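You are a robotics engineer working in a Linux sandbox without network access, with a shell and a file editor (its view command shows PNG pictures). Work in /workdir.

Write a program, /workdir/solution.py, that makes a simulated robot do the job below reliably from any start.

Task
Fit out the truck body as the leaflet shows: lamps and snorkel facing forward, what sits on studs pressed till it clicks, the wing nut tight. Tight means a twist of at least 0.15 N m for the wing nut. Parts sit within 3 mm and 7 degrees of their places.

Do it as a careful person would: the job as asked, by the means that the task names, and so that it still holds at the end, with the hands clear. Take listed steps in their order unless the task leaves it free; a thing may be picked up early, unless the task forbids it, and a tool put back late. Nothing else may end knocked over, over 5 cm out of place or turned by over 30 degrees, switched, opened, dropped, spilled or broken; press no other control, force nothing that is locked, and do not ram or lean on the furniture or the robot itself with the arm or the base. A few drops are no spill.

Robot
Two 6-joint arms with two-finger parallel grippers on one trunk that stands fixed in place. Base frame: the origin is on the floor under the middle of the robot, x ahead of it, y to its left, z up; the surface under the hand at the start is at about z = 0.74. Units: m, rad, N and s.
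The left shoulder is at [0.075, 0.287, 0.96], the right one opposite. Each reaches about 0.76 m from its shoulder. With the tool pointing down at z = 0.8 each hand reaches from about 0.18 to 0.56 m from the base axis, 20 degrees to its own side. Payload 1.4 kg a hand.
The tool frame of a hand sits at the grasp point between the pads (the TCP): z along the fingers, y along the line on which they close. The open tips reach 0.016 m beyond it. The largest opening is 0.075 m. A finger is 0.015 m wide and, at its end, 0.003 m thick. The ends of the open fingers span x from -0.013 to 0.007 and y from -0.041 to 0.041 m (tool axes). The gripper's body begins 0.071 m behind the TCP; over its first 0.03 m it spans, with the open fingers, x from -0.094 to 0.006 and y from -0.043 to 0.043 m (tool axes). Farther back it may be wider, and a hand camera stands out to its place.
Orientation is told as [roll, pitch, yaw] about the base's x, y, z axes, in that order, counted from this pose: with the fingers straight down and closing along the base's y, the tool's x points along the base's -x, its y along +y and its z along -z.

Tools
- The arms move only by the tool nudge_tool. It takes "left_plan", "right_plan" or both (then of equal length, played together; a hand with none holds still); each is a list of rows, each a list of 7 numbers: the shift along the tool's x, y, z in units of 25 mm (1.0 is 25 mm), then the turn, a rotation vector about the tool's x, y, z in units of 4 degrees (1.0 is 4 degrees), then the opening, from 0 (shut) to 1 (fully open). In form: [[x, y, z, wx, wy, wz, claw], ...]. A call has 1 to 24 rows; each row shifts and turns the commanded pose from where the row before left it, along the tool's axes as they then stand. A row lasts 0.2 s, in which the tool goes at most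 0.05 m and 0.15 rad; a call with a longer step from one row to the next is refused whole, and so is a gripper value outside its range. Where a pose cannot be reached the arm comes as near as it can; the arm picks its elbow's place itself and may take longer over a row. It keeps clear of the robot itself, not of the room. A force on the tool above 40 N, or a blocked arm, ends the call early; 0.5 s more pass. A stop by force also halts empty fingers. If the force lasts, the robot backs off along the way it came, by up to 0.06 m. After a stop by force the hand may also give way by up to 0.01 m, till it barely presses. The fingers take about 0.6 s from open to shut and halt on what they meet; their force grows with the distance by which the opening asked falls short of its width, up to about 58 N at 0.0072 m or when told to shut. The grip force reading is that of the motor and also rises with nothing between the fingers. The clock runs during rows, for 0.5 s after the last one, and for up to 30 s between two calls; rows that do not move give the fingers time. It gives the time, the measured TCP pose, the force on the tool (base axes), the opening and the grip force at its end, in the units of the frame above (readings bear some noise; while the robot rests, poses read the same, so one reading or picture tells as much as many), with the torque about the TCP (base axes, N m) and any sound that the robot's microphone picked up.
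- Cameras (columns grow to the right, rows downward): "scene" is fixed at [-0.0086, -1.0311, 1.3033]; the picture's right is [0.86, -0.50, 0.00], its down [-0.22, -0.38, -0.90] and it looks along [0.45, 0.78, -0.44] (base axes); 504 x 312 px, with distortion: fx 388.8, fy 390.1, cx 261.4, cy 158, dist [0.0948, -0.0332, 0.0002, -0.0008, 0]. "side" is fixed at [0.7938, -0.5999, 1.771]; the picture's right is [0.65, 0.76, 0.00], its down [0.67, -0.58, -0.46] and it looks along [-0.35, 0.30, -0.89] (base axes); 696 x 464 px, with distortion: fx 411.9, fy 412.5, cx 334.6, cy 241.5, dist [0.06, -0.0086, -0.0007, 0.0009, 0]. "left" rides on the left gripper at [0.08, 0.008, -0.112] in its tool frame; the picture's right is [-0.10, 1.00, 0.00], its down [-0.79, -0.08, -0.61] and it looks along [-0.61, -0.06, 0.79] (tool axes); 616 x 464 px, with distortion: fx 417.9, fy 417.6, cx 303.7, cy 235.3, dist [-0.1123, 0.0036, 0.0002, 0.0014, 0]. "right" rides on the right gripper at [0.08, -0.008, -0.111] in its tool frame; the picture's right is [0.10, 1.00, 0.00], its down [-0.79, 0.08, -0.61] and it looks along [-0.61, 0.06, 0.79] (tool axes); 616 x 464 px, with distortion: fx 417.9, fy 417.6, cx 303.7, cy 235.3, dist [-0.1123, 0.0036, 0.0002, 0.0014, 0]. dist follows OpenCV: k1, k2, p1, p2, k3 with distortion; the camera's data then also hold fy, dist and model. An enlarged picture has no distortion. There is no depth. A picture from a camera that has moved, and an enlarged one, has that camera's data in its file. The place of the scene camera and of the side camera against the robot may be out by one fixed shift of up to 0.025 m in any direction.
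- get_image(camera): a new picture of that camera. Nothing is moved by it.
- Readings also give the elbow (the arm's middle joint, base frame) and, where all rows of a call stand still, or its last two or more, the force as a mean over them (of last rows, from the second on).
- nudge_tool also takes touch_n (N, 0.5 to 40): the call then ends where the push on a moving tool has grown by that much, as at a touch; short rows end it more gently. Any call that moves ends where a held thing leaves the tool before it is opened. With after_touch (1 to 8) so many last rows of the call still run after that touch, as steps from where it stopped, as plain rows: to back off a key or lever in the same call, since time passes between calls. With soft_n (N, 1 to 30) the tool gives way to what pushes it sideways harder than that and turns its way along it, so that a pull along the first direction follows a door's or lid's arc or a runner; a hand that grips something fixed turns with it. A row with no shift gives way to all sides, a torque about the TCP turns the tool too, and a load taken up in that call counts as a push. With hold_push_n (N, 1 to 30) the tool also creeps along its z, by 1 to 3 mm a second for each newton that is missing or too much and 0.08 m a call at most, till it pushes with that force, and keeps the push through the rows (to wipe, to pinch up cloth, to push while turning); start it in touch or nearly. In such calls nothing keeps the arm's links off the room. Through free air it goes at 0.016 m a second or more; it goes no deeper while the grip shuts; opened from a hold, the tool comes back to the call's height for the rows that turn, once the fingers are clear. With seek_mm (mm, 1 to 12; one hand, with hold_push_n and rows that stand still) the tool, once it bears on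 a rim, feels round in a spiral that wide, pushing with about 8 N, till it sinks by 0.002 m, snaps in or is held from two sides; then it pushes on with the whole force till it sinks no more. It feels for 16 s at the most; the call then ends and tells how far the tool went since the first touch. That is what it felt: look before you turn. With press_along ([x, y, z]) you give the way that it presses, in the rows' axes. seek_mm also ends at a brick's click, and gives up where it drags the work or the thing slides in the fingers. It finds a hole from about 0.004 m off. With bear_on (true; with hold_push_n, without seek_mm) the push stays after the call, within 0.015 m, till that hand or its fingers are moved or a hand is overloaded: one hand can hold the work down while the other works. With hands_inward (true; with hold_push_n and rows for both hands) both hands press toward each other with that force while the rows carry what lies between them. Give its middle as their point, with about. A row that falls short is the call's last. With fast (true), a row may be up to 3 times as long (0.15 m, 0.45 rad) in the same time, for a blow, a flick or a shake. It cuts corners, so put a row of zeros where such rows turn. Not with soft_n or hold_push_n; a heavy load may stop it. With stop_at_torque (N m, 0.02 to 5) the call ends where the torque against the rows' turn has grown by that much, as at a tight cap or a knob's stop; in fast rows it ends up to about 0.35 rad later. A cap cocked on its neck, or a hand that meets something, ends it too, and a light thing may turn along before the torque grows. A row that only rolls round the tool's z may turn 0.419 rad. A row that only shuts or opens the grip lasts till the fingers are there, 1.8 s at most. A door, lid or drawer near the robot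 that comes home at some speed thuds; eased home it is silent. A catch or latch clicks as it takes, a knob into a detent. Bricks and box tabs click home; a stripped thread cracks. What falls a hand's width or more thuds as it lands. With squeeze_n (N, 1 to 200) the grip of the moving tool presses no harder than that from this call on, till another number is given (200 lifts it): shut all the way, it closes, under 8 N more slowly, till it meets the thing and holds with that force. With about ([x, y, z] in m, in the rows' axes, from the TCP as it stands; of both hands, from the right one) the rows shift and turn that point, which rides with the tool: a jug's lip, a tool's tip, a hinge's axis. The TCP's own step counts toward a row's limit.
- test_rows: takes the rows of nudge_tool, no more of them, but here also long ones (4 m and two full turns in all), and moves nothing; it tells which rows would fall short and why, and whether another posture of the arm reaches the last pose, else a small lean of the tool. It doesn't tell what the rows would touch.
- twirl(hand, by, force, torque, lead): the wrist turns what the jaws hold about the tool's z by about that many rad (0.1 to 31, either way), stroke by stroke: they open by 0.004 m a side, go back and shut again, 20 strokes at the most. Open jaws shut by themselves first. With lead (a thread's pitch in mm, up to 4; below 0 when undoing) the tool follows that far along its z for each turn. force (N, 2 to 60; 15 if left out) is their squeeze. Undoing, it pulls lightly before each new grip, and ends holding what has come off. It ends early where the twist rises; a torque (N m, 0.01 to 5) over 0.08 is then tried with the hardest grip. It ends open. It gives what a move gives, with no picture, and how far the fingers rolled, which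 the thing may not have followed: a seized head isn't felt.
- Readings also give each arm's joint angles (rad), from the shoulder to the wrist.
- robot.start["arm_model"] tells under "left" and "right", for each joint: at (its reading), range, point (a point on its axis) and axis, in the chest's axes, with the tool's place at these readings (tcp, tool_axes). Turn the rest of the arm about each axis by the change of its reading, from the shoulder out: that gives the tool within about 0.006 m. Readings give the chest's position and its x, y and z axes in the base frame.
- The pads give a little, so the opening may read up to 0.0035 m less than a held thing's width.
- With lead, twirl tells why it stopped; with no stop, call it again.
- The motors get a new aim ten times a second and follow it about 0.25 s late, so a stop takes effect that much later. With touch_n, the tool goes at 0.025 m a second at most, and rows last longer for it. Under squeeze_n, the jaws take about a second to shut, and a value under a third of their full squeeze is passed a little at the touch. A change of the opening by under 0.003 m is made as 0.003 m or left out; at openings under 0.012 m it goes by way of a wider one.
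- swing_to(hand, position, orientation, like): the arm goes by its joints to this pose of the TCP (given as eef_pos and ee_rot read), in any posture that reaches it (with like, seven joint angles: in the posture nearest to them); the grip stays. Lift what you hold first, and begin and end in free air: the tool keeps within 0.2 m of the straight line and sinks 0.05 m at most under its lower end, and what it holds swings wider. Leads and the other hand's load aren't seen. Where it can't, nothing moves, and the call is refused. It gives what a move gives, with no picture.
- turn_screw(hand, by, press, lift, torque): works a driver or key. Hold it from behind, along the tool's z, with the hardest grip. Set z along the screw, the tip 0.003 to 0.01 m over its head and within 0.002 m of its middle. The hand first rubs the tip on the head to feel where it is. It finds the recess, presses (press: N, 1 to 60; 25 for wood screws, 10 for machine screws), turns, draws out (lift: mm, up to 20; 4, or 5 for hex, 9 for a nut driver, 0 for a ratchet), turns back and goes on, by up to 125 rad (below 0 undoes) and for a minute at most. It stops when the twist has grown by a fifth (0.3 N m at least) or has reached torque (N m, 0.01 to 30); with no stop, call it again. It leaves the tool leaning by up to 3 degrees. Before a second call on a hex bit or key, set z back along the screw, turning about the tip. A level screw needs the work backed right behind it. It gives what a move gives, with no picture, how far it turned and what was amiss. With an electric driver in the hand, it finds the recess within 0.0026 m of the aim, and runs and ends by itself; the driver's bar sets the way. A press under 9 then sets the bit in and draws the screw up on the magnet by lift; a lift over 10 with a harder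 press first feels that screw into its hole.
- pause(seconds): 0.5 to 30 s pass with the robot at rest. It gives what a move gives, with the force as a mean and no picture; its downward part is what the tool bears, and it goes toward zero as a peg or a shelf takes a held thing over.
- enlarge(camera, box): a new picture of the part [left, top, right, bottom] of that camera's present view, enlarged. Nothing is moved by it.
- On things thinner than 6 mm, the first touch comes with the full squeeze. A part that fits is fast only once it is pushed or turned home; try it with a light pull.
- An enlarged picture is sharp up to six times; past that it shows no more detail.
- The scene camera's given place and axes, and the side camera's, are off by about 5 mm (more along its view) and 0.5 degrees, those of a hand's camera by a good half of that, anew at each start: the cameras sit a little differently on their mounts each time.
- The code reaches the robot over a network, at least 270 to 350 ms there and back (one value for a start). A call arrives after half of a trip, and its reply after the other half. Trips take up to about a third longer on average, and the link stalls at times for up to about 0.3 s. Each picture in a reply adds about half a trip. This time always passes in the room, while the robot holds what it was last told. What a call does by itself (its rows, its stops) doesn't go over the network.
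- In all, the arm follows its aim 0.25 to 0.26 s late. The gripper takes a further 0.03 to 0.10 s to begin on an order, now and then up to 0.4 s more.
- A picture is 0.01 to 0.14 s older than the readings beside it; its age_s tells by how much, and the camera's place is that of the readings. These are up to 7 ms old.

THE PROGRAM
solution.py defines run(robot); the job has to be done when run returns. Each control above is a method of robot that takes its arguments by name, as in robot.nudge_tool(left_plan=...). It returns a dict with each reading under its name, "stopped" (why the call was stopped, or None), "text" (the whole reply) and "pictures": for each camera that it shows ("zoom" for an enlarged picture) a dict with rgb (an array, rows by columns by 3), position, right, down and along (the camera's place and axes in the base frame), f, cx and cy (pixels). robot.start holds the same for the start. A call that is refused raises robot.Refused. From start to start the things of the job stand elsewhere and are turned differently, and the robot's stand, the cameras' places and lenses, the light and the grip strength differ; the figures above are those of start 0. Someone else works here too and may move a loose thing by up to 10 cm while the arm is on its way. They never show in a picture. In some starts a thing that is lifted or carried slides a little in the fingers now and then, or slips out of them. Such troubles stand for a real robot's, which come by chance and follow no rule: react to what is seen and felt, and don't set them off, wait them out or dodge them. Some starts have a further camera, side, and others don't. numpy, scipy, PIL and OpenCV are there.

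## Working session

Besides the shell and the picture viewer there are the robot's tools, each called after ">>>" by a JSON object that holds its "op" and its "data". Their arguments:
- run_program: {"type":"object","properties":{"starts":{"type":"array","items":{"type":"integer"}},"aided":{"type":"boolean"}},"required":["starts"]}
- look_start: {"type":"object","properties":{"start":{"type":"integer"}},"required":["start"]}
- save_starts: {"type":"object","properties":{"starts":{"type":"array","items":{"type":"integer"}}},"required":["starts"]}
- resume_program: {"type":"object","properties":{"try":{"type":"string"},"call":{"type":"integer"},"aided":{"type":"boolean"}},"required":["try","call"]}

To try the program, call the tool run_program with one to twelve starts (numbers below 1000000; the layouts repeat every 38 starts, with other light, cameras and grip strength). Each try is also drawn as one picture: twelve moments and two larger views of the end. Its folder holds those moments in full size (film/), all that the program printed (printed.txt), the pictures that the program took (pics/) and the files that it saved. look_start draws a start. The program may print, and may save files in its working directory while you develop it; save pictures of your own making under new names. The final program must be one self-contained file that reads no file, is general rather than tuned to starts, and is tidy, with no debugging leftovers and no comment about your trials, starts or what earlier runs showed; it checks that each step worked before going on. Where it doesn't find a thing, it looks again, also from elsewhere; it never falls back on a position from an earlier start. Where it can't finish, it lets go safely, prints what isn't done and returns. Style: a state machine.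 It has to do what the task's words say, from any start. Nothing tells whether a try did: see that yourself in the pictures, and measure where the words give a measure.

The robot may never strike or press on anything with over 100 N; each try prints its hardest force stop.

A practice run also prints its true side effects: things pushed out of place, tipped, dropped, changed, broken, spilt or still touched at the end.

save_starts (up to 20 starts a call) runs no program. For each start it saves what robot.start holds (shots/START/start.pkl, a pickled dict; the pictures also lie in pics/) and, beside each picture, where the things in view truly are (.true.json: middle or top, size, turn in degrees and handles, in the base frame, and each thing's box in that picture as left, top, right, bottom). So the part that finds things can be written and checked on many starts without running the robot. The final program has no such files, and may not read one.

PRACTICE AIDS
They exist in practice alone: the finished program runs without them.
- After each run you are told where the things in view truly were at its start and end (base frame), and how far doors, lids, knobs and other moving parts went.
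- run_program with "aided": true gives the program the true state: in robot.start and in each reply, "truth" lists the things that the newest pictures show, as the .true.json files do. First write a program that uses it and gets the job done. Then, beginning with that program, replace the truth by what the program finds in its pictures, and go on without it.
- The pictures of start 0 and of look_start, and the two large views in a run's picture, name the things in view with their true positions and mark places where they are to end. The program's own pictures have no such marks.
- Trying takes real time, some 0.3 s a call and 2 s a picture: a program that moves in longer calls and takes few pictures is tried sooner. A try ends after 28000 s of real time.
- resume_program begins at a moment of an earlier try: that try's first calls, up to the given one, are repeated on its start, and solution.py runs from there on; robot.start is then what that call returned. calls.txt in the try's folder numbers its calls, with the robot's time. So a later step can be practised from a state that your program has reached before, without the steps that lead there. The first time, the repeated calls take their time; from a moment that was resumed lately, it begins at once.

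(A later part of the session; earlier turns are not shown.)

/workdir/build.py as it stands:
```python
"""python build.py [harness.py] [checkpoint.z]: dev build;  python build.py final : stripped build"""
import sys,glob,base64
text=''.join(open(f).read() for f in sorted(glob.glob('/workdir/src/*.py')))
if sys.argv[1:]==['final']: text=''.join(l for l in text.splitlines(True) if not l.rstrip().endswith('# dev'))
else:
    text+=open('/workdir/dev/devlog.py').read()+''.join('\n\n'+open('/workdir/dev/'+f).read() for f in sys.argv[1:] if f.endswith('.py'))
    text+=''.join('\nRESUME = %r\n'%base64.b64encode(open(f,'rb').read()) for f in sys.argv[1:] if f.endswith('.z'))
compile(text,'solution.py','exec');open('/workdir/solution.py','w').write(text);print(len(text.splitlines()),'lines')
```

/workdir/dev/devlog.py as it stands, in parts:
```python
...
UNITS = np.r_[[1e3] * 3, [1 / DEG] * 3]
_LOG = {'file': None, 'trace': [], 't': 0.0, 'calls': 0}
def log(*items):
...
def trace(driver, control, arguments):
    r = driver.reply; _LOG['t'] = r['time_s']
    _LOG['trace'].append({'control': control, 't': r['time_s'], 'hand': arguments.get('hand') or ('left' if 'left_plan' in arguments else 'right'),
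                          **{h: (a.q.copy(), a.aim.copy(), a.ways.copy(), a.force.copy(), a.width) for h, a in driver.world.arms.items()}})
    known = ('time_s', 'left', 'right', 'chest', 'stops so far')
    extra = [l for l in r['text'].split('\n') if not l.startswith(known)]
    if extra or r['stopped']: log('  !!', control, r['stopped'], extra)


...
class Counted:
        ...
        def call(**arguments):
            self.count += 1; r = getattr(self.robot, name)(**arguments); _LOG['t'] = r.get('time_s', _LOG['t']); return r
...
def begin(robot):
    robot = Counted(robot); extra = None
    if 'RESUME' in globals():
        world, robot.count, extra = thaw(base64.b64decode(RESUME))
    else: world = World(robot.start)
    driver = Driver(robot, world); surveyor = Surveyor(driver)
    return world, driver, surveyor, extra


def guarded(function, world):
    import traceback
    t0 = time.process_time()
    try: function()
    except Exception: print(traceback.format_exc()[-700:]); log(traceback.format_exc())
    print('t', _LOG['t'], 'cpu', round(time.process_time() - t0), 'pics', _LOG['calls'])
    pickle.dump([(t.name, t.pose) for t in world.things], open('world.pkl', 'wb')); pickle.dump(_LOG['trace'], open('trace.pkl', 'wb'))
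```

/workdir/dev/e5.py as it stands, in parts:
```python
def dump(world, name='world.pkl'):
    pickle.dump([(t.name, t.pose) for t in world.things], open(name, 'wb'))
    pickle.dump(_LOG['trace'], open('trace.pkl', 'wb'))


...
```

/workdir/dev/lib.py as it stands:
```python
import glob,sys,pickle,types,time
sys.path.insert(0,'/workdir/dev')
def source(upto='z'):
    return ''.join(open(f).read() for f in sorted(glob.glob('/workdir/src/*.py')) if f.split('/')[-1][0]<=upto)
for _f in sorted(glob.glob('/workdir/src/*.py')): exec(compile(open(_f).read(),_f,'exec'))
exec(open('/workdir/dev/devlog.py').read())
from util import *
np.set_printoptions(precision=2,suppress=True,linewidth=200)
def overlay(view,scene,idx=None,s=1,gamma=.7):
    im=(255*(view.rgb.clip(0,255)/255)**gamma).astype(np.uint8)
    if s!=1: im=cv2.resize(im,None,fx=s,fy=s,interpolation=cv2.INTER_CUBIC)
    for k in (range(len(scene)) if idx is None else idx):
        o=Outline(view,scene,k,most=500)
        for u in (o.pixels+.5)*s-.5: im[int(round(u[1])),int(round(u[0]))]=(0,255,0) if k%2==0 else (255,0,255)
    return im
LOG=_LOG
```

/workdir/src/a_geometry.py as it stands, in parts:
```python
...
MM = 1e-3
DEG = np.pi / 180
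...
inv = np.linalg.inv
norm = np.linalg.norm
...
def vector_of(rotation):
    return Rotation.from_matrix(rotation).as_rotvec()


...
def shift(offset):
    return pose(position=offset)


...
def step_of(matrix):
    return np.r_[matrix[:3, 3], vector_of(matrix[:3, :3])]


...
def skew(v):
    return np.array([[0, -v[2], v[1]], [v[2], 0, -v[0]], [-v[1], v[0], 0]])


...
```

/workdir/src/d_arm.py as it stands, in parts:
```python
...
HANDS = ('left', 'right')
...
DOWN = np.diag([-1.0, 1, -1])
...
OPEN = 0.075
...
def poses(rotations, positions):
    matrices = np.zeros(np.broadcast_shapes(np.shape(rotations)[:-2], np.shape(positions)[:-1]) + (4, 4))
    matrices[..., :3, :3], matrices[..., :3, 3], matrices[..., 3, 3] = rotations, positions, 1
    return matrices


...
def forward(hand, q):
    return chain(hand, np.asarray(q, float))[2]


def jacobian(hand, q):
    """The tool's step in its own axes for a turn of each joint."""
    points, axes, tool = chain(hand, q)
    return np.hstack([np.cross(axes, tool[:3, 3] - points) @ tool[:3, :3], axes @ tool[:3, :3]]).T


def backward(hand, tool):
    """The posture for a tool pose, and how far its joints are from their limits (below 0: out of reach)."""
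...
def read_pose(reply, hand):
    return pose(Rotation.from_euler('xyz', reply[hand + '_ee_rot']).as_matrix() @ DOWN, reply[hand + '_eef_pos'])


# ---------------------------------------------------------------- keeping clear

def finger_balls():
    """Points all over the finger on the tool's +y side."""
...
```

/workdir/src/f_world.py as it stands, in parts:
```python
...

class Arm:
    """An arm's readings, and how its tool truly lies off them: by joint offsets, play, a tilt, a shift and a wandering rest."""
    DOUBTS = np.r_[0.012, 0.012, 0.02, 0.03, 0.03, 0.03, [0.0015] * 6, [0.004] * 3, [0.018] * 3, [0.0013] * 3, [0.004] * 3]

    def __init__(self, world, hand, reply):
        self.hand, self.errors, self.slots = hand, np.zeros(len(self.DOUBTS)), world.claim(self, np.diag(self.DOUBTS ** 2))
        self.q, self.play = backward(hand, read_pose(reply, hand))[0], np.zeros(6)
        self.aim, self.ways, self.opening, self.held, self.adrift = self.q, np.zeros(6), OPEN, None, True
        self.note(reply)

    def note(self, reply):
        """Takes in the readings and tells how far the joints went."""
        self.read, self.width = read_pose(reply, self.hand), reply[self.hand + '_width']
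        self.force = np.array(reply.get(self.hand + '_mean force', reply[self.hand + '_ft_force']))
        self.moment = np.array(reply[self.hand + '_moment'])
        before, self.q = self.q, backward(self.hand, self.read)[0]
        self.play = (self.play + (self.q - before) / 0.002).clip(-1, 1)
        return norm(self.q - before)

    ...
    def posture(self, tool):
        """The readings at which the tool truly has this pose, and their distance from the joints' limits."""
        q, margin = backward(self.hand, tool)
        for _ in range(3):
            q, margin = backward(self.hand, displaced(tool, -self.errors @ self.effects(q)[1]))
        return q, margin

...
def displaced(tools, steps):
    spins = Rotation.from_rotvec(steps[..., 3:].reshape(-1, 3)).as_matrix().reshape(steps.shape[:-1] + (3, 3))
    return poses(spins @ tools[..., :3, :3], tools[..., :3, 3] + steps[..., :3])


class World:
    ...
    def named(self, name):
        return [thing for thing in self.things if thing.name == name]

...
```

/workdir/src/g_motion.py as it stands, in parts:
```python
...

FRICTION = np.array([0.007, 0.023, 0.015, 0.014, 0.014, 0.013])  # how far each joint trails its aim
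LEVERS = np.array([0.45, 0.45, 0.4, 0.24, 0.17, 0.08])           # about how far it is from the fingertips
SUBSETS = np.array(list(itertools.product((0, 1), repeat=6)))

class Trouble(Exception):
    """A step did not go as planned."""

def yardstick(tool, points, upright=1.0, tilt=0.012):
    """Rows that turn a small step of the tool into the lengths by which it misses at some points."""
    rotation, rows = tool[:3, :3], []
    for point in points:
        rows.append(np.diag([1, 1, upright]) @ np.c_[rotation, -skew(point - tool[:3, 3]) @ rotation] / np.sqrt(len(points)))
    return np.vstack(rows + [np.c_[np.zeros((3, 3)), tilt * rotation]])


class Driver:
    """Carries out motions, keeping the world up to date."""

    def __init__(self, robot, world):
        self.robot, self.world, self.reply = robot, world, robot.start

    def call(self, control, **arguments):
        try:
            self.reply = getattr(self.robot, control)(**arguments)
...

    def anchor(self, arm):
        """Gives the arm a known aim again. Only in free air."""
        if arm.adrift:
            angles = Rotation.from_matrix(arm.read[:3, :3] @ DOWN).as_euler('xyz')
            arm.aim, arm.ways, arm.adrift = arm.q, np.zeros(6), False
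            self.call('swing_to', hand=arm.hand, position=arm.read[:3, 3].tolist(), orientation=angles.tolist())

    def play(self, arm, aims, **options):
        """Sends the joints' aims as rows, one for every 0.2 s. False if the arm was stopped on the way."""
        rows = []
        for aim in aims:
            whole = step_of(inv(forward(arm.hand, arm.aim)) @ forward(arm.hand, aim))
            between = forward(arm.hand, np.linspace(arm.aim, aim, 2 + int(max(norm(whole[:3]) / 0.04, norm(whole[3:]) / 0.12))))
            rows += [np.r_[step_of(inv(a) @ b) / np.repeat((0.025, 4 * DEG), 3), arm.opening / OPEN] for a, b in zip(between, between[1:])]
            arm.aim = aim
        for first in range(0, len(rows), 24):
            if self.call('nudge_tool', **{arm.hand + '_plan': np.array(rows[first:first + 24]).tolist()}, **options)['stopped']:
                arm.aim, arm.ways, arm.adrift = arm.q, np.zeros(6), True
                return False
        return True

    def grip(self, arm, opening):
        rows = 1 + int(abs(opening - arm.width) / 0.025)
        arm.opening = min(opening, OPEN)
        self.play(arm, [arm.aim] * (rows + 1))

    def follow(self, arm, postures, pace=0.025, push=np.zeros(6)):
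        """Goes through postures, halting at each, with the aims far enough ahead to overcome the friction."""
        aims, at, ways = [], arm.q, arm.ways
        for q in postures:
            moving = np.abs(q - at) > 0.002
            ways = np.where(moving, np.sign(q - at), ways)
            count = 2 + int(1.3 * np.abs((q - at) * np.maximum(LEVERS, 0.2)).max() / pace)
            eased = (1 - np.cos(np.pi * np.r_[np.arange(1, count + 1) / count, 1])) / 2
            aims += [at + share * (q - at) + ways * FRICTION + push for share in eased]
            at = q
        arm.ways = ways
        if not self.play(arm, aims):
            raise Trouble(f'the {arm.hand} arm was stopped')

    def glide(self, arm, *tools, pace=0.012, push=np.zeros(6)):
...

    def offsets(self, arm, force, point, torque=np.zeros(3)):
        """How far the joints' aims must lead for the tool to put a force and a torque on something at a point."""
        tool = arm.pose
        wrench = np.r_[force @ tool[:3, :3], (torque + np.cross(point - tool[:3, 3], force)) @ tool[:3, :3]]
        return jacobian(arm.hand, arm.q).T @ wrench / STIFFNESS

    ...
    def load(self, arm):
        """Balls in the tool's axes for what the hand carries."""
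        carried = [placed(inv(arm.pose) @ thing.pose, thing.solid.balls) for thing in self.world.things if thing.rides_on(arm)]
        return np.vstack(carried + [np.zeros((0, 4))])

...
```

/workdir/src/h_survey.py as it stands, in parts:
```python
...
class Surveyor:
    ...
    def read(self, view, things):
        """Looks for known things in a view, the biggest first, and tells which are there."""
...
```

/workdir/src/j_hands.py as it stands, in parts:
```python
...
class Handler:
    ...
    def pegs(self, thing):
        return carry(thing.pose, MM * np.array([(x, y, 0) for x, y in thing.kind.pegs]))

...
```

View /workdir/tmp/a.png

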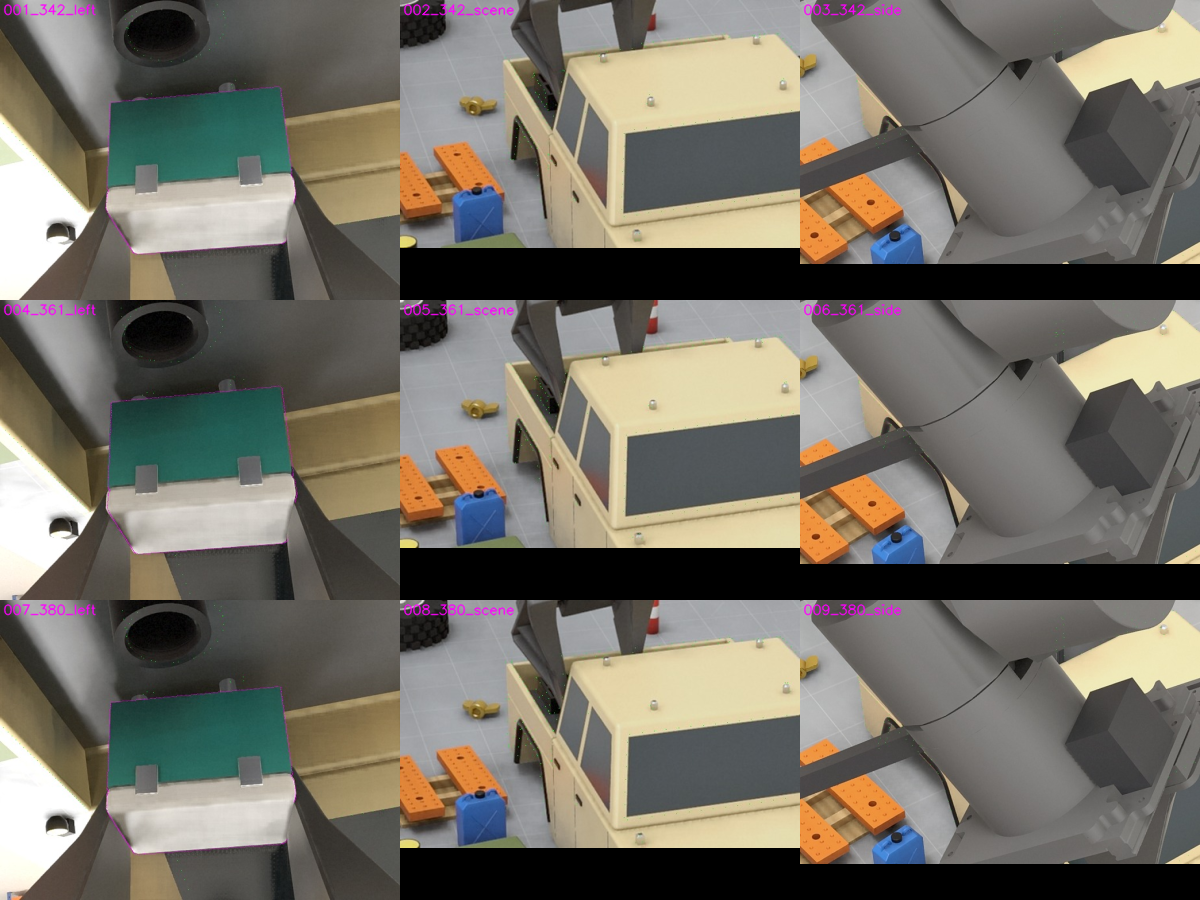

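```bash
cd /workdir && grep "seek\|seen\|see left" runs/022_start14/log.txt | cut -c1-220; grep -n "align\|down\|push\|seen" runs/018_start14/log.txt | sed -n 1,22p | cut -c1-200
```

```text
 342.4   seek 12 [-7.68 -1.98 6.53 -5.19 6.92 0.96] F [0.76 0.42 8.34] 50.00
 342.4    see left truck wide 0.60 263.51 7.84 [0.05 1.63 -2.69 -0.13 -0.09 -0.11]
 342.4    see left cooler  0.79 223.75 0.13 [-0.04 -0.01 -0.06 -0.05 -0.02 -0.05]
 342.4   seen [-7.87 -0.05 9.17 -5.33 6.84 1.03] F [0.76 0.42 8.34] 50.00
 361.2   seek 20 [-8.32 -0.34 9.45 -6.22 8.23 0.08] F [-1.18 3.00 9.80] 50.00
 361.2    see left truck wide 0.62 274.63 0.88 [-0.14 -0.14 -0.43 0.07 0.05 -0.09]
 361.2    see left cooler  0.76 225.90 5.86 [0.02 0.34 0.10 -0.04 -0.12 0.25]
 361.2   seen [-8.45 -0.36 9.84 -6.18 8.22 0.23] F [-1.18 3.00 9.80] 50.00
 380.1   seek 30 [-8.81 0.27 10.02 -6.34 8.77 0.78] F [-1.25 2.59 9.75] 50.00
 380.1    see left truck wide 0.61 275.27 5.59 [0.97 -0.11 -0.05 0.00 -0.19 0.17]
 380.1    see left cooler  0.79 224.48 0.53 [0.05 0.05 -0.08 -0.01 -0.13 -0.07]
 380.1   seen [-8.03 -0.06 10.30 -6.34 8.58 0.63] F [-1.25 2.59 9.75] 50.00
298: 272.2   align 1.13 [0.97 0.09 9.83 -0.16 0.04 0.49] [0.36 0.23 0.27 0.23 0.33 0.28]
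303: 285.3   align 1.00 [-0.10 0.96 7.15 -0.06 0.44 0.13] [0.36 0.23 0.27 0.23 0.33 0.28]
308: 297.3   align 1.21 [-0.77 0.87 7.15 -0.41 0.55 0.64] [0.32 0.22 0.25 0.19 0.28 0.22]
313: 309.5   align 0.54 [0.33 0.35 7.63 -0.97 0.11 0.16] [0.29 0.21 0.24 0.17 0.25 0.19]
315: 321.6 == checkpoint 133 cooleraligned
317: 324.5   down 6 [-1.91 -1.34 9.53 -1.53 0.57 0.10] F [4.90 -5.60 0.40] 50.00
319: 327.4   down 4 [-1.56 -0.86 6.85 -1.36 0.48 0.24] F [1.70 -1.20 4.90] 50.00
321: 330.2   down 2 [-1.51 -0.79 6.36 -1.38 0.47 0.15] F [0.20 0.30 6.20] 50.00
323: 333.1   down 0 [-1.61 -0.62 5.86 -1.38 0.47 0.11] F [1.10 -0.30 10.50] 50.00
331: 333.1   seen [-1.54 -0.56 7.27 -1.39 0.52 0.22] F [1.10 -0.30 10.50] 50.00
332: 336.5   push 5 [-1.11 0.38 5.31 -1.24 0.28 0.07] F [-3.94 5.42 12.03] 50.00
333: 338.1   push 10 [-0.33 0.91 3.79 -1.03 -0.02 0.07] F [-4.63 5.72 16.60] 50.00
334: 339.8   push 15 [1.38 2.32 0.53 -0.64 -0.53 -0.02] F [0.13 0.49 22.89] 50.00
335: 341.4   push 20 [2.83 3.93 -3.32 -0.29 -0.77 0.01] F [0.69 -0.04 27.04] 50.00
337: 342.7   push 25 [-1.89 1.46 5.89 -1.00 0.63 -0.06] F [-0.27 2.58 29.01] 50.00
339: 344.8   push 30 [-1.44 1.82 5.00 -1.00 0.63 -0.08] F [-5.60 7.60 -0.20] 50.00
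343: 344.8   seen [-1.19 2.93 5.72 -1.08 0.50 -0.15] F [-5.60 7.60 -0.20] 50.00
409: 414.2   align 3.58 [3.26 0.51 20.62 0.11 -0.35 0.20] [0.39 0.22 0.32 0.17 0.19 0.23]
414: 427.7   align 0.98 [0.70 0.64 15.27 0.56 -0.04 0.06] [0.78 0.72 0.98 0.21 0.21 0.24]
419: 439.7   align 0.92 [0.50 0.66 16.97 0.71 -0.94 0.24] [0.89 0.85 1.07 0.22 0.22 0.24]
424: 451.8   align 0.84 [0.53 0.51 15.64 1.09 -1.25 0.30] [0.97 0.95 0.92 0.21 0.22 0.24]
426: 463.9 == checkpoint 227 water canaligned
```

```bash
cd /workdir
python - <<'EOF'
import re
p='/workdir/src/f_world.py';s=open(p).read()
s=s.replace('''class Arm:
    """An arm's readings''','''class Friction:
    """How far each joint's aim must lead it before it moves: the middle and half the width of a band, learnt from each move."""
    HALVES = np.array([0.007, 0.025, 0.019, 0.015, 0.015, 0.012])
    SCATTER = np.array([0.0016, 0.002, 0.003, 0.0035, 0.002, 0.0025])

    def __init__(self):
        self.band = np.c_[np.zeros(6), self.HALVES]
        self.spread = np.array([np.diag([0.012, 0.2 * half]) ** 2 for half in self.HALVES])

    def leads(self, ways):
        return self.band[:, 0] + ways * self.band[:, 1]

    def doubts(self, ways):
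        return self.spread[:, 0, 0] + 2 * ways * self.spread[:, 0, 1] + ways ** 2 * self.spread[:, 1, 1]

    def learn(self, before, aims, after):
        self.spread += (norm(after - before) + 0.002) * self.HALVES[:, None, None] ** 2 * np.diag([0.5, 0.2]) ** 2
        q, ways, last = before, np.zeros(6), np.zeros(6)
        for aim in aims:
            pushed = q.clip(aim - self.leads(1), aim - self.leads(-1))
            q, ways, last = pushed, np.where(pushed == q, ways, np.sign(pushed - q)), np.where(pushed == q, last, aim)
        dragged = (ways == 0) & (np.abs(after - before) > 0.0015)
        ways = np.where(dragged, np.sign(after - before), ways)
        last = np.where(dragged, ways * (ways * aims).max(0), last)
        surprise = last - after + (after == before) * ways * 0.6 * self.SCATTER - self.leads(ways)
        shared = self.spread[:, 0] + ways[:, None] * self.spread[:, 1]
        gain = np.abs(ways)[:, None] * shared / (self.doubts(ways) + self.SCATTER ** 2)[:, None]
        self.band = (self.band + gain * surprise.clip(-0.03, 0.03)[:, None]).clip(np.c_[-0.06 + 0 * ways, 0.5 * self.HALVES], np.c_[0.06 + 0 * ways, 1.6 * self.HALVES])
        self.spread -= gain[:, :, None] * shared[:, None]
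        _LOG.setdefault('learn', []).append((_LOG['t'], before, after, ways, surprise, self.band.copy()))  # dev


class Arm:
    """An arm's readings''')
s=s.replace('''        self.aim, self.ways, self.opening, self.held, self.adrift = self.q, np.zeros(6), OPEN, None, True
''','''        self.aim, self.friction, self.opening, self.held, self.adrift = self.q, Friction(), OPEN, None, True
''')
s=s.replace("before, self.q = self.q, backward(self.hand, self.read)[0]","before, self.q = self.q, np.delete(reply[self.hand + '_joint angles'], 2)")
open(p,'w').write(s)

p='/workdir/src/g_motion.py';s=open(p).read()
s=s.replace("FRICTION = np.array([0.007, 0.023, 0.015, 0.014, 0.014, 0.013])  # how far each joint trails its aim\n","")
s=s.replace("LEVERS = np.array([0.45, 0.45, 0.4, 0.24, 0.17, 0.08])           # about how far it is from the fingertips","LEVERS = np.array([0.45, 0.45, 0.4, 0.24, 0.17, 0.08])  # about how far each joint is from the fingertips")
s=s.replace("SUBSETS = np.array(list(itertools.product((0, 1), repeat=6)))","SUBSETS = np.array(list(itertools.product((0, 1), repeat=6)))[1:]")
a=s.index("def yardstick");b=s.index("class Driver")
s=s[:a]+'''def yardstick(tool, points, weights=np.eye(3), tilt=0.012):
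    """Rows that turn a small step of the tool into the weighted lengths by which it misses at some points."""
    rotation = tool[:3, :3]
    rows = [weights @ np.c_[rotation, -skew(point - tool[:3, 3]) @ rotation] / np.sqrt(len(points)) for point in points]
    return np.vstack(rows + [np.c_[np.zeros((3, 3)), tilt * rotation]])


'''+s[b:]
a=s.index("    def anchor");b=s.index("    def offsets")
s=s[:a]+'''    def anchor(self, arm):
        """Gives the arm a known aim again. Only in free air."""
        if arm.adrift:
            arm.aim, arm.adrift = arm.q + arm.friction.leads(0), False
            tool = forward(arm.hand, arm.aim)
            self.call('swing_to', hand=arm.hand, position=tool[:3, 3].tolist(), orientation=Rotation.from_matrix(tool[:3, :3] @ DOWN).as_euler('xyz').tolist())

    def play(self, arm, aims, **options):
        """Sends the joints' aims as rows, one for every 0.2 s. False if the arm was stopped on the way."""
        rows = []
        for aim in aims:
            whole = step_of(inv(forward(arm.hand, arm.aim)) @ forward(arm.hand, aim))
            between = forward(arm.hand, np.linspace(arm.aim, aim, 2 + int(max(norm(whole[:3]) / 0.04, norm(whole[3:]) / 0.12))))
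            rows += [np.r_[step_of(inv(a) @ b) / np.repeat((0.025, 4 * DEG), 3), arm.opening / OPEN] for a, b in zip(between, between[1:])]
            arm.aim = aim
        for first in range(0, len(rows), 24):
            if self.call('nudge_tool', **{arm.hand + '_plan': np.array(rows[first:first + 24]).tolist()}, **options)['stopped']:
                arm.aim, arm.adrift = arm.q, True
                return False
        return True

    def grip(self, arm, opening):
        rows = 1 + int(abs(opening - arm.width) / 0.025)
        arm.opening = min(opening, OPEN)
        self.play(arm, [arm.aim] * (rows + 1))

    def move(self, arm, postures, free=True):
        """Goes through closely spaced postures. Each aim leads its joint by the friction, and ends where the joint is at ease."""
        before, ways, aims = arm.q, np.zeros(6), []
        at = before
        for q in postures:
            ways = np.where(np.abs(q - at) > 1e-5, np.sign(q - at), ways)
            at = q
            aims.append(q + arm.friction.leads(ways))
        aims += [aims[-1], at + arm.friction.leads(0)]
        if not self.play(arm, aims):
            raise Trouble(f'the {arm.hand} arm was stopped')
        if free:
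            arm.friction.learn(before, np.array(aims), arm.q)

    def follow(self, arm, postures, pace=0.025):
        """Goes through postures, halting at each."""
        path = [arm.q]
        for q in postures:
            step = q - path[-1]
            path += list(path[-1] + eased(np.abs(step * np.maximum(LEVERS, 0.2)).max() / pace) * step * (np.abs(step) > 0.002))
        self.move(arm, path[1:])

    def glide(self, arm, *tools, pace=0.012, free=True):
        """Takes the tool along straight lines through some poses."""
        path, at = [arm.q], arm.pose
        for tool in tools:
            step = np.r_[tool[:3, 3] - at[:3, 3], vector_of(tool[:3, :3] @ at[:3, :3].T)]
            postures, margins = arm.posture(displaced(at, eased(max(norm(step[:3]), 0.2 * norm(step[3:])) / pace) * step))
            if margins[-1] < -0.03:
                raise Trouble(f'the {arm.hand} arm cannot reach that far')
            path += list(np.where(np.abs(postures - path[-1]).max(0) > Friction.SCATTER, postures, path[-1]))
            at = tool
        self.move(arm, path[1:], free)

    def trim(self, arm, goal, rows):
        """One small step toward a tool pose, by only those joints that are worth their scatter."""
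        wanted = rows @ step_of(inv(arm.pose) @ goal)
        slopes = rows @ jacobian(arm.hand, arm.q)
        sizes, used = norm(slopes, axis=0), slopes * SUBSETS[:, None]
        normal = np.swapaxes(used, 1, 2) @ used + np.diag((0.07 * sizes) ** 2 + 1e-9)
        steps = np.linalg.solve(normal, (wanted @ used)[..., None])[..., 0]
        scatter = SUBSETS * (Friction.SCATTER ** 2 + arm.friction.doubts(np.sign(steps))) ** 0.5
        scatter = np.minimum(scatter, 0.4 * scatter + 0.5 * np.abs(steps))
        best = (((steps @ slopes.T - wanted) ** 2).sum(1) + 0.5 * ((scatter * sizes) ** 2).sum(1)).argmin()
        before, ways = arm.q, np.sign(steps[best])
        aim = before + steps[best] + arm.friction.leads(ways) - 0.5 * ways * Friction.SCATTER
        aims = np.array([aim, aim, aim - ways * arm.friction.band[:, 1]])
        if not self.play(arm, aims):
            raise Trouble(f'the {arm.hand} arm was stopped')
        arm.friction.learn(before, aims, arm.q)
        log('    trim', norm(wanted) / MM, steps[best] / MM, (arm.q - before) / MM)  # dev

    def settle(self, arm, goal, rows, within, tries=8):
        """Trims till the tool is near enough to a pose by a yardstick, and tells how near it is."""
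        for attempt in range(tries + 1):
            miss = norm(rows @ step_of(inv(arm.pose) @ goal))
            if miss < within * (1 + attempt / tries) or attempt == tries:
                log('  settled', attempt, miss / MM)  # dev
                return miss
            self.trim(arm, goal, rows)

'''+s[b:]
s=s.replace('''class Driver:''','''def eased(rows):
    """Shares of a way that starts and ends gently, for a way that would take so many rows at an even pace."""
    count = 2 + int(1.3 * rows)
    return (1 - np.cos(np.pi * np.arange(1, count + 1) / count))[:, None] / 2


class Driver:''')
open(p,'w').write(s)
p='/workdir/dev/devlog.py';s=open(p).read()
s=s.replace("a.aim.copy(), a.ways.copy(), a.force.copy()","a.aim.copy(), a.friction.band.copy(), a.force.copy()")
s=s.replace("known = ('time_s', 'left', 'right', 'chest', 'stops so far')","known = ('time_s', 'left', 'right', 'chest', 'stops so far')")
s=s.replace("    driver = Driver(robot, world);","    for a in world.arms.values(): a.__dict__.setdefault('friction', Friction())\n    driver = Driver(robot, world);")
s=s.replace("pickle.dump(_LOG['trace'], open('trace.pkl', 'wb'))","pickle.dump(_LOG['trace'], open('trace.pkl', 'wb')); pickle.dump(_LOG.get('learn'), open('learn.pkl', 'wb'))")
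open(p,'w').write(s)
EOF
cat > dev/e9.py <<'EOF'
def run(robot):
    W, D, S, extra = begin(robot); H = Handler(S); rng = np.random.default_rng(0)
    def go():
        seat, hand = extra; arm = W.arms[hand]; thing = arm.held; base = W.named('truck')[0]
        state = lambda tag: log('  ' + tag, step_of(inv(base.pose @ seat) @ thing.pose) * UNITS, 'F', arm.force, arm.width / MM)
        state('start')
        D.glide(arm, H.goal(arm, base, seat, 0.03)); D.glide(arm, H.goal(arm, base, seat, 0.012))
        for k in range(12):
            goal = shift(rng.normal(0, 0.0015, 3)) @ H.goal(arm, base, seat, 0.012)
            D.settle(arm, goal, yardstick(arm.pose, H.pegs(thing), np.diag([1, 1, 0.15])), 0.25 * MM, 16); state('at')
        log(arm.friction.band.T / MM)
    guarded(go, W)
EOF
python build.py e9.py runs/018_start14/k0133_cooleraligned.z
```

```text
2092 lines
```

>>> {"op": "resume_program", "data": {"try": "018_start14", "call": 133}}

```text
start 14: the program ran to its end; ended at 358 s after 9 calls; force stops 0; side effects: cool box is still touched; picture: runs/023_start14/film.png
truly, at the start (base frame, m): truck body middle [0.467, -0.247, 0.818], turned -87.0 degrees; fuel can middle [0.628, 0.021, 0.763], turned 53.0 degrees; water can middle [0.315, -0.161, 0.763], turned -80.0 degrees; model extinguisher middle [0.545, 0.228, 0.763], turned 74.0 degrees; spare tyre middle [0.313, 0.284, 0.757], turned 80.0 degrees; roof rack middle [0.546, -0.646, 0.756], turned -160.0 degrees; spot lamp middle [0.253, -0.17, 0.747], turned 170.0 degrees; spot lamp middle [0.263, -0.276, 0.747], turned -32.0 degrees; spot lamp middle [0.289, -0.427, 0.747], turned -64.0 degrees; spot lamp middle [0.296, -0.593, 0.747], turned 5.0 degrees; recovery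 board middle [0.272, -0.079, 0.756], turned -83.0 degrees; recovery board middle [0.322, -0.072, 0.756], turned -83.0 degrees; cargo case middle [0.309, -0.222, 0.754], turned -171.0 degrees; snorkel middle [0.31, -0.683, 0.748], turned 10.0 degrees; winch middle [0.617, -0.305, 0.751], turned -77.0 degrees; bull bar middle [0.382, -0.65, 0.748], turned -170.0 degrees
truly, at the end (base frame, m): truck body middle [0.481, -0.327, 0.818], turned -81.0 degrees; fuel can middle [0.628, 0.021, 0.763], turned 53.0 degrees; water can middle [0.315, -0.161, 0.763], turned -80.0 degrees; model extinguisher middle [0.545, 0.228, 0.763], turned 74.0 degrees; spare tyre middle [0.313, 0.284, 0.757], turned 80.0 degrees; roof rack middle [0.546, -0.651, 0.756], turned -163.0 degrees; spot lamp middle [0.253, -0.17, 0.747], turned 170.0 degrees; spot lamp middle [0.263, -0.276, 0.747], turned -32.0 degrees; spot lamp middle [0.289, -0.427, 0.747], turned -64.0 degrees; spot lamp middle [0.296, -0.593, 0.747], turned 5.0 degrees; recovery board middle [0.272, -0.079, 0.756], turned -83.0 degrees; recovery board middle [0.322, -0.072, 0.756], turned -83.0 degrees; cargo case middle [0.309, -0.222, 0.754], turned -171.0 degrees; snorkel middle [0.31, -0.683, 0.748], turned 10.0 degrees; winch middle [0.617, -0.305, 0.751], turned -77.0 degrees; bull bar middle [0.382, -0.65, 0.748], turned -170.0 degrees
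^^^^^^^^^^^^^^^^^^^^^^^^^^^
  File "solution.py", line 1465, in settle
    self.trim(arm, goal, rows)
    ~~~~~~~~~^^^^^^^^^^^^^^^^^
  File "solution.py", line 1453, in trim
    if not self.play(arm, aims):
           ~~~~~~~~~^^^^^^^^^^^
  File "solution.py", line 1396, in play
    if self.call('nudge_tool', **{arm.hand + '_plan': np.array(rows[first:first + 24]).tolist()}, **options)['stopped']:
       ~~~~~~~~~^^^^^^^^^^^^^^^^^^^^^^^^^^^^^^^^^^^^^^^^^^^^^^^^^^^^^^^^^^^^^^^^^^^^^^^^^^^^^^^^^^^^^^^^^^^^
  File "solution.py", line 1362, in call
    raise Trouble(f'{control} was refused: {refusal}')
<run_path>.Trouble: nudge_tool was refused: row 4 steps farther than a row can; nothing moved

t 357.9 cpu 0 pics 0
```

```bash
cd /workdir && cut -c1-200 runs/023_start14/log.txt | head -30; python - <<'EOF'
import pickle,numpy as np
np.set_printoptions(precision=0,suppress=True,linewidth=200)
for t in pickle.load(open('runs/023_start14/trace.pkl','rb')):
    q,aim,band,F,w=t['left'];print(t['t'],q*1e3,(aim-q)*1e3,band.T.ravel()*1e3,F)
EOF
```

```text
   0.0   start [-0.19 -0.12 8.50 -1.21 0.26 0.23] F [1.90 -1.60 -0.30] 50.20
 357.9     trim 819.50 [-1292 -1030 2314 0.00 0.00 1435] [-190 -606 1389 -86.00 216 -226]
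 357.9 Traceback (most recent call last):
  File "solution.py", line 1360, in call
    self.reply = getattr(self.robot, control)(**arguments)
                 ~~~~~~~~~~~~~~~~~~~~~~~~~~~~^^^^^^^^^^^^^
  File "solution.py", line 2051, in call
    self.count += 1; r = getattr(self.robot, name)(**arguments); _LOG['t'] = r.get('time_s', _LOG['t']); return r
                         ~~~~~~~~~~~~~~~~~~~~~~~~~^^^^^^^^^^^^^
    return self._answer()
           ~~~~~~~~~~~~^^
Refused: row 4 steps farther than a row can; nothing moved

During handling of the above exception, another exception occurred:

Traceback (most recent call last):
  File "solution.py", line 2073, in guarded
    try: function()
         ~~~~~~~~^^
  File "solution.py", line 2088, in go
    D.settle(arm, goal, yardstick(arm.pose, H.pegs(thing), np.diag([1, 1, 0.15])), 0.25 * MM, 16); state('at')
    ~~~~~~~~^^^^^^^^^^^^^^^^^^^^^^^^^^^^^^^^^^^^^^^^^^^^^^^^^^^^^^^^^^^^^^^^^^^^^^^^^^^^^^^^^^^^^
  File "solution.py", line 1465, in settle
    self.trim(arm, goal, rows)
    ~~~~~~~~~^^^^^^^^^^^^^^^^^
  File "solution.py", line 1453, in trim
    if not self.play(arm, aims):
325.1 [ 862.  976.  826.  897. 1278. -550.] [-1722.    13.   -13.     6.   587.  1097.] [ 0.  0.  0.  0.  0.  0.  7. 25. 19. 15. 15. 12.] [-0.  1. -0.]
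331.0 [-831.  984.  831.  895. 1801.  489.] [-52.  21.  41. -58.  89.  84.] [-29.  11. -11.   6.  27.  27.   6.  27.  20.  16.  18.  14.] [-1.  1. -1.]
336.9 [-665.  517. 1662.  487. 1695.  251.] [-218.  488. -790.  350.  195.  322.] [-29.  11. -11.   6.  27.  27.   6.  27.  20.  16.  18.  14.] [ 4.  4. -0.]
342.5 [  56.  145. 2203.  305. 1520.  -37.] [ -939.   860. -1331.   532.   370.   610.] [-29.  11. -11.   6.  27.  27.   6.  27.  20.  16.  18.  14.] [-6. -0. -1.]
348.1 [ 702.  579. 1625.  550. 1410. -360.] [-1585.   426.  -753.   287.   480.   933.] [-29.  11. -11.   6.  27.  27.   6.  27.  20.  16.  18.  14.] [-4. 12.  1.]
353.7 [ 843.  993.  895. 1016. 1328. -559.] [-1726.    12.   -23.  -179.   562.  1132.] [-29.  11. -11.   6.  27.  27.   6.  27.  20.  16.  18.  14.] [-8. 16.  3.]
354.7 [ 843.  993.  894. 1018. 1330. -559.] [-1726.    12.   -22.  -181.   560.  1132.] [-29.  11. -11.   6.  27.  27.   6.  27.  20.  16.  18.  14.] [0. 6. 4.]
357.9 [ 653.  387. 2283.  932. 1546. -785.] [-1145.  -411.   905.    75.  -169.  1704.] [-44.  12. -18. -11.  47.  45.  11.  27.  22.  13.  21.  16.] [ 2. -4. -2.]
```

```bash
cd /workdir && python - <<'EOF'
p='/workdir/src/f_world.py';s=open(p).read()
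s=s.replace("np.delete(reply[self.hand + '_joint angles'], 2)","read_posture(reply, self.hand)")
s=s.replace("self.q, self.play = backward(hand, read_pose(reply, hand))[0], np.zeros(6)","self.q, self.play = read_posture(reply, hand), np.zeros(6)")
open(p,'w').write(s)
p='/workdir/src/d_arm.py';s=open(p).read()
s=s.replace('''

# ---------------------------------------------------------------- keeping clear''','''

def read_posture(reply, hand):
    """The left arm counts three of its joints the other way round."""
    q = np.delete(reply[hand + '_joint angles'], 2)
    return q if hand == 'right' else q * (-1, 1, 1, 1, -1, -1) + (0, 0, 0, 0, np.pi, 0)


# ---------------------------------------------------------------- keeping clear''')
open(p,'w').write(s)
EOF
cd dev && python - <<'EOF'
from lib import *
for i in (0,5,9,20):
    s=pickle.load(open(f'/workdir/shots/{i}/start.pkl','rb'))
    for h in HANDS: print(h,(read_posture(s,h)-backward(h,read_pose(s,h))[0])*1e3)
EOF
cd /workdir; python build.py e9.py runs/018_start14/k0133_cooleraligned.z
```

```text
left [ 0.6  -1.15  0.54 -0.9   0.85  0.59]
right [-0.66 -0.76  0.37 -0.04  0.37  1.33]
left [ 0.15 -2.44 -0.5   0.12 -0.56  0.16]
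right [ 0.33 -1.16  0.27 -0.71  0.83 -0.71]
left [ 0.47 -0.36  0.24  0.35  0.45  0.53]
right [-0.91 -0.7  -0.13  0.56 -1.04 -0.91]
left [-0.01 -1.09  0.25  0.25  0.23  1.  ]
right [ 0.06 -1.53 -0.08  2.12  0.58  0.02]
2098 lines
```

>>> {"op": "resume_program", "data": {"try": "018_start14", "call": 133}}

```text
start 14: the program ran to its end; ended at 577 s after 176 calls; force stops 0; side effects: cool box is still touched; picture: runs/024_start14/film.png
truly, at the start (base frame, m): truck body middle [0.467, -0.247, 0.818], turned -87.0 degrees; fuel can middle [0.628, 0.021, 0.763], turned 53.0 degrees; water can middle [0.315, -0.161, 0.763], turned -80.0 degrees; model extinguisher middle [0.545, 0.228, 0.763], turned 74.0 degrees; spare tyre middle [0.313, 0.284, 0.757], turned 80.0 degrees; roof rack middle [0.546, -0.646, 0.756], turned -160.0 degrees; spot lamp middle [0.253, -0.17, 0.747], turned 170.0 degrees; spot lamp middle [0.263, -0.276, 0.747], turned -32.0 degrees; spot lamp middle [0.289, -0.427, 0.747], turned -64.0 degrees; spot lamp middle [0.296, -0.593, 0.747], turned 5.0 degrees; recovery board middle [0.272, -0.079, 0.756], turned -83.0 degrees; recovery board middle [0.322, -0.072, 0.756], turned -83.0 degrees; cargo case middle [0.309, -0.222, 0.754], turned -171.0 degrees; snorkel middle [0.31, -0.683, 0.748], turned 10.0 degrees; winch middle [0.617, -0.305, 0.751], turned -77.0 degrees; bull bar middle [0.382, -0.65, 0.748], turned -170.0 degrees
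truly, at the end (base frame, m): truck body middle [0.467, -0.247, 0.818], turned -87.0 degrees; water can middle [0.315, -0.161, 0.763], turned -80.0 degrees; spare tyre middle [0.313, 0.284, 0.757], turned 80.0 degrees; roof rack middle [0.546, -0.646, 0.756], turned -160.0 degrees; spot lamp middle [0.253, -0.17, 0.747], turned 170.0 degrees; spot lamp middle [0.263, -0.276, 0.747], turned -32.0 degrees; spot lamp middle [0.289, -0.427, 0.747], turned -64.0 degrees; spot lamp middle [0.296, -0.593, 0.747], turned 5.0 degrees; recovery board middle [0.272, -0.079, 0.756], turned -83.0 degrees; recovery board middle [0.322, -0.072, 0.756], turned -83.0 degrees; cargo case middle [0.309, -0.222, 0.754], turned -171.0 degrees; snorkel middle [0.31, -0.683, 0.748], turned 10.0 degrees; winch middle [0.617, -0.305, 0.751], turned -77.0 degrees; bull bar middle [0.382, -0.65, 0.748], turned -170.0 degrees; cool box middle [0.414, -0.137, 0.834], turned -88.0 degrees; wing nut middle [0.355, 0.079, 0.747], turned 150.0 degrees
t 577.0 cpu 1 pics 0
```

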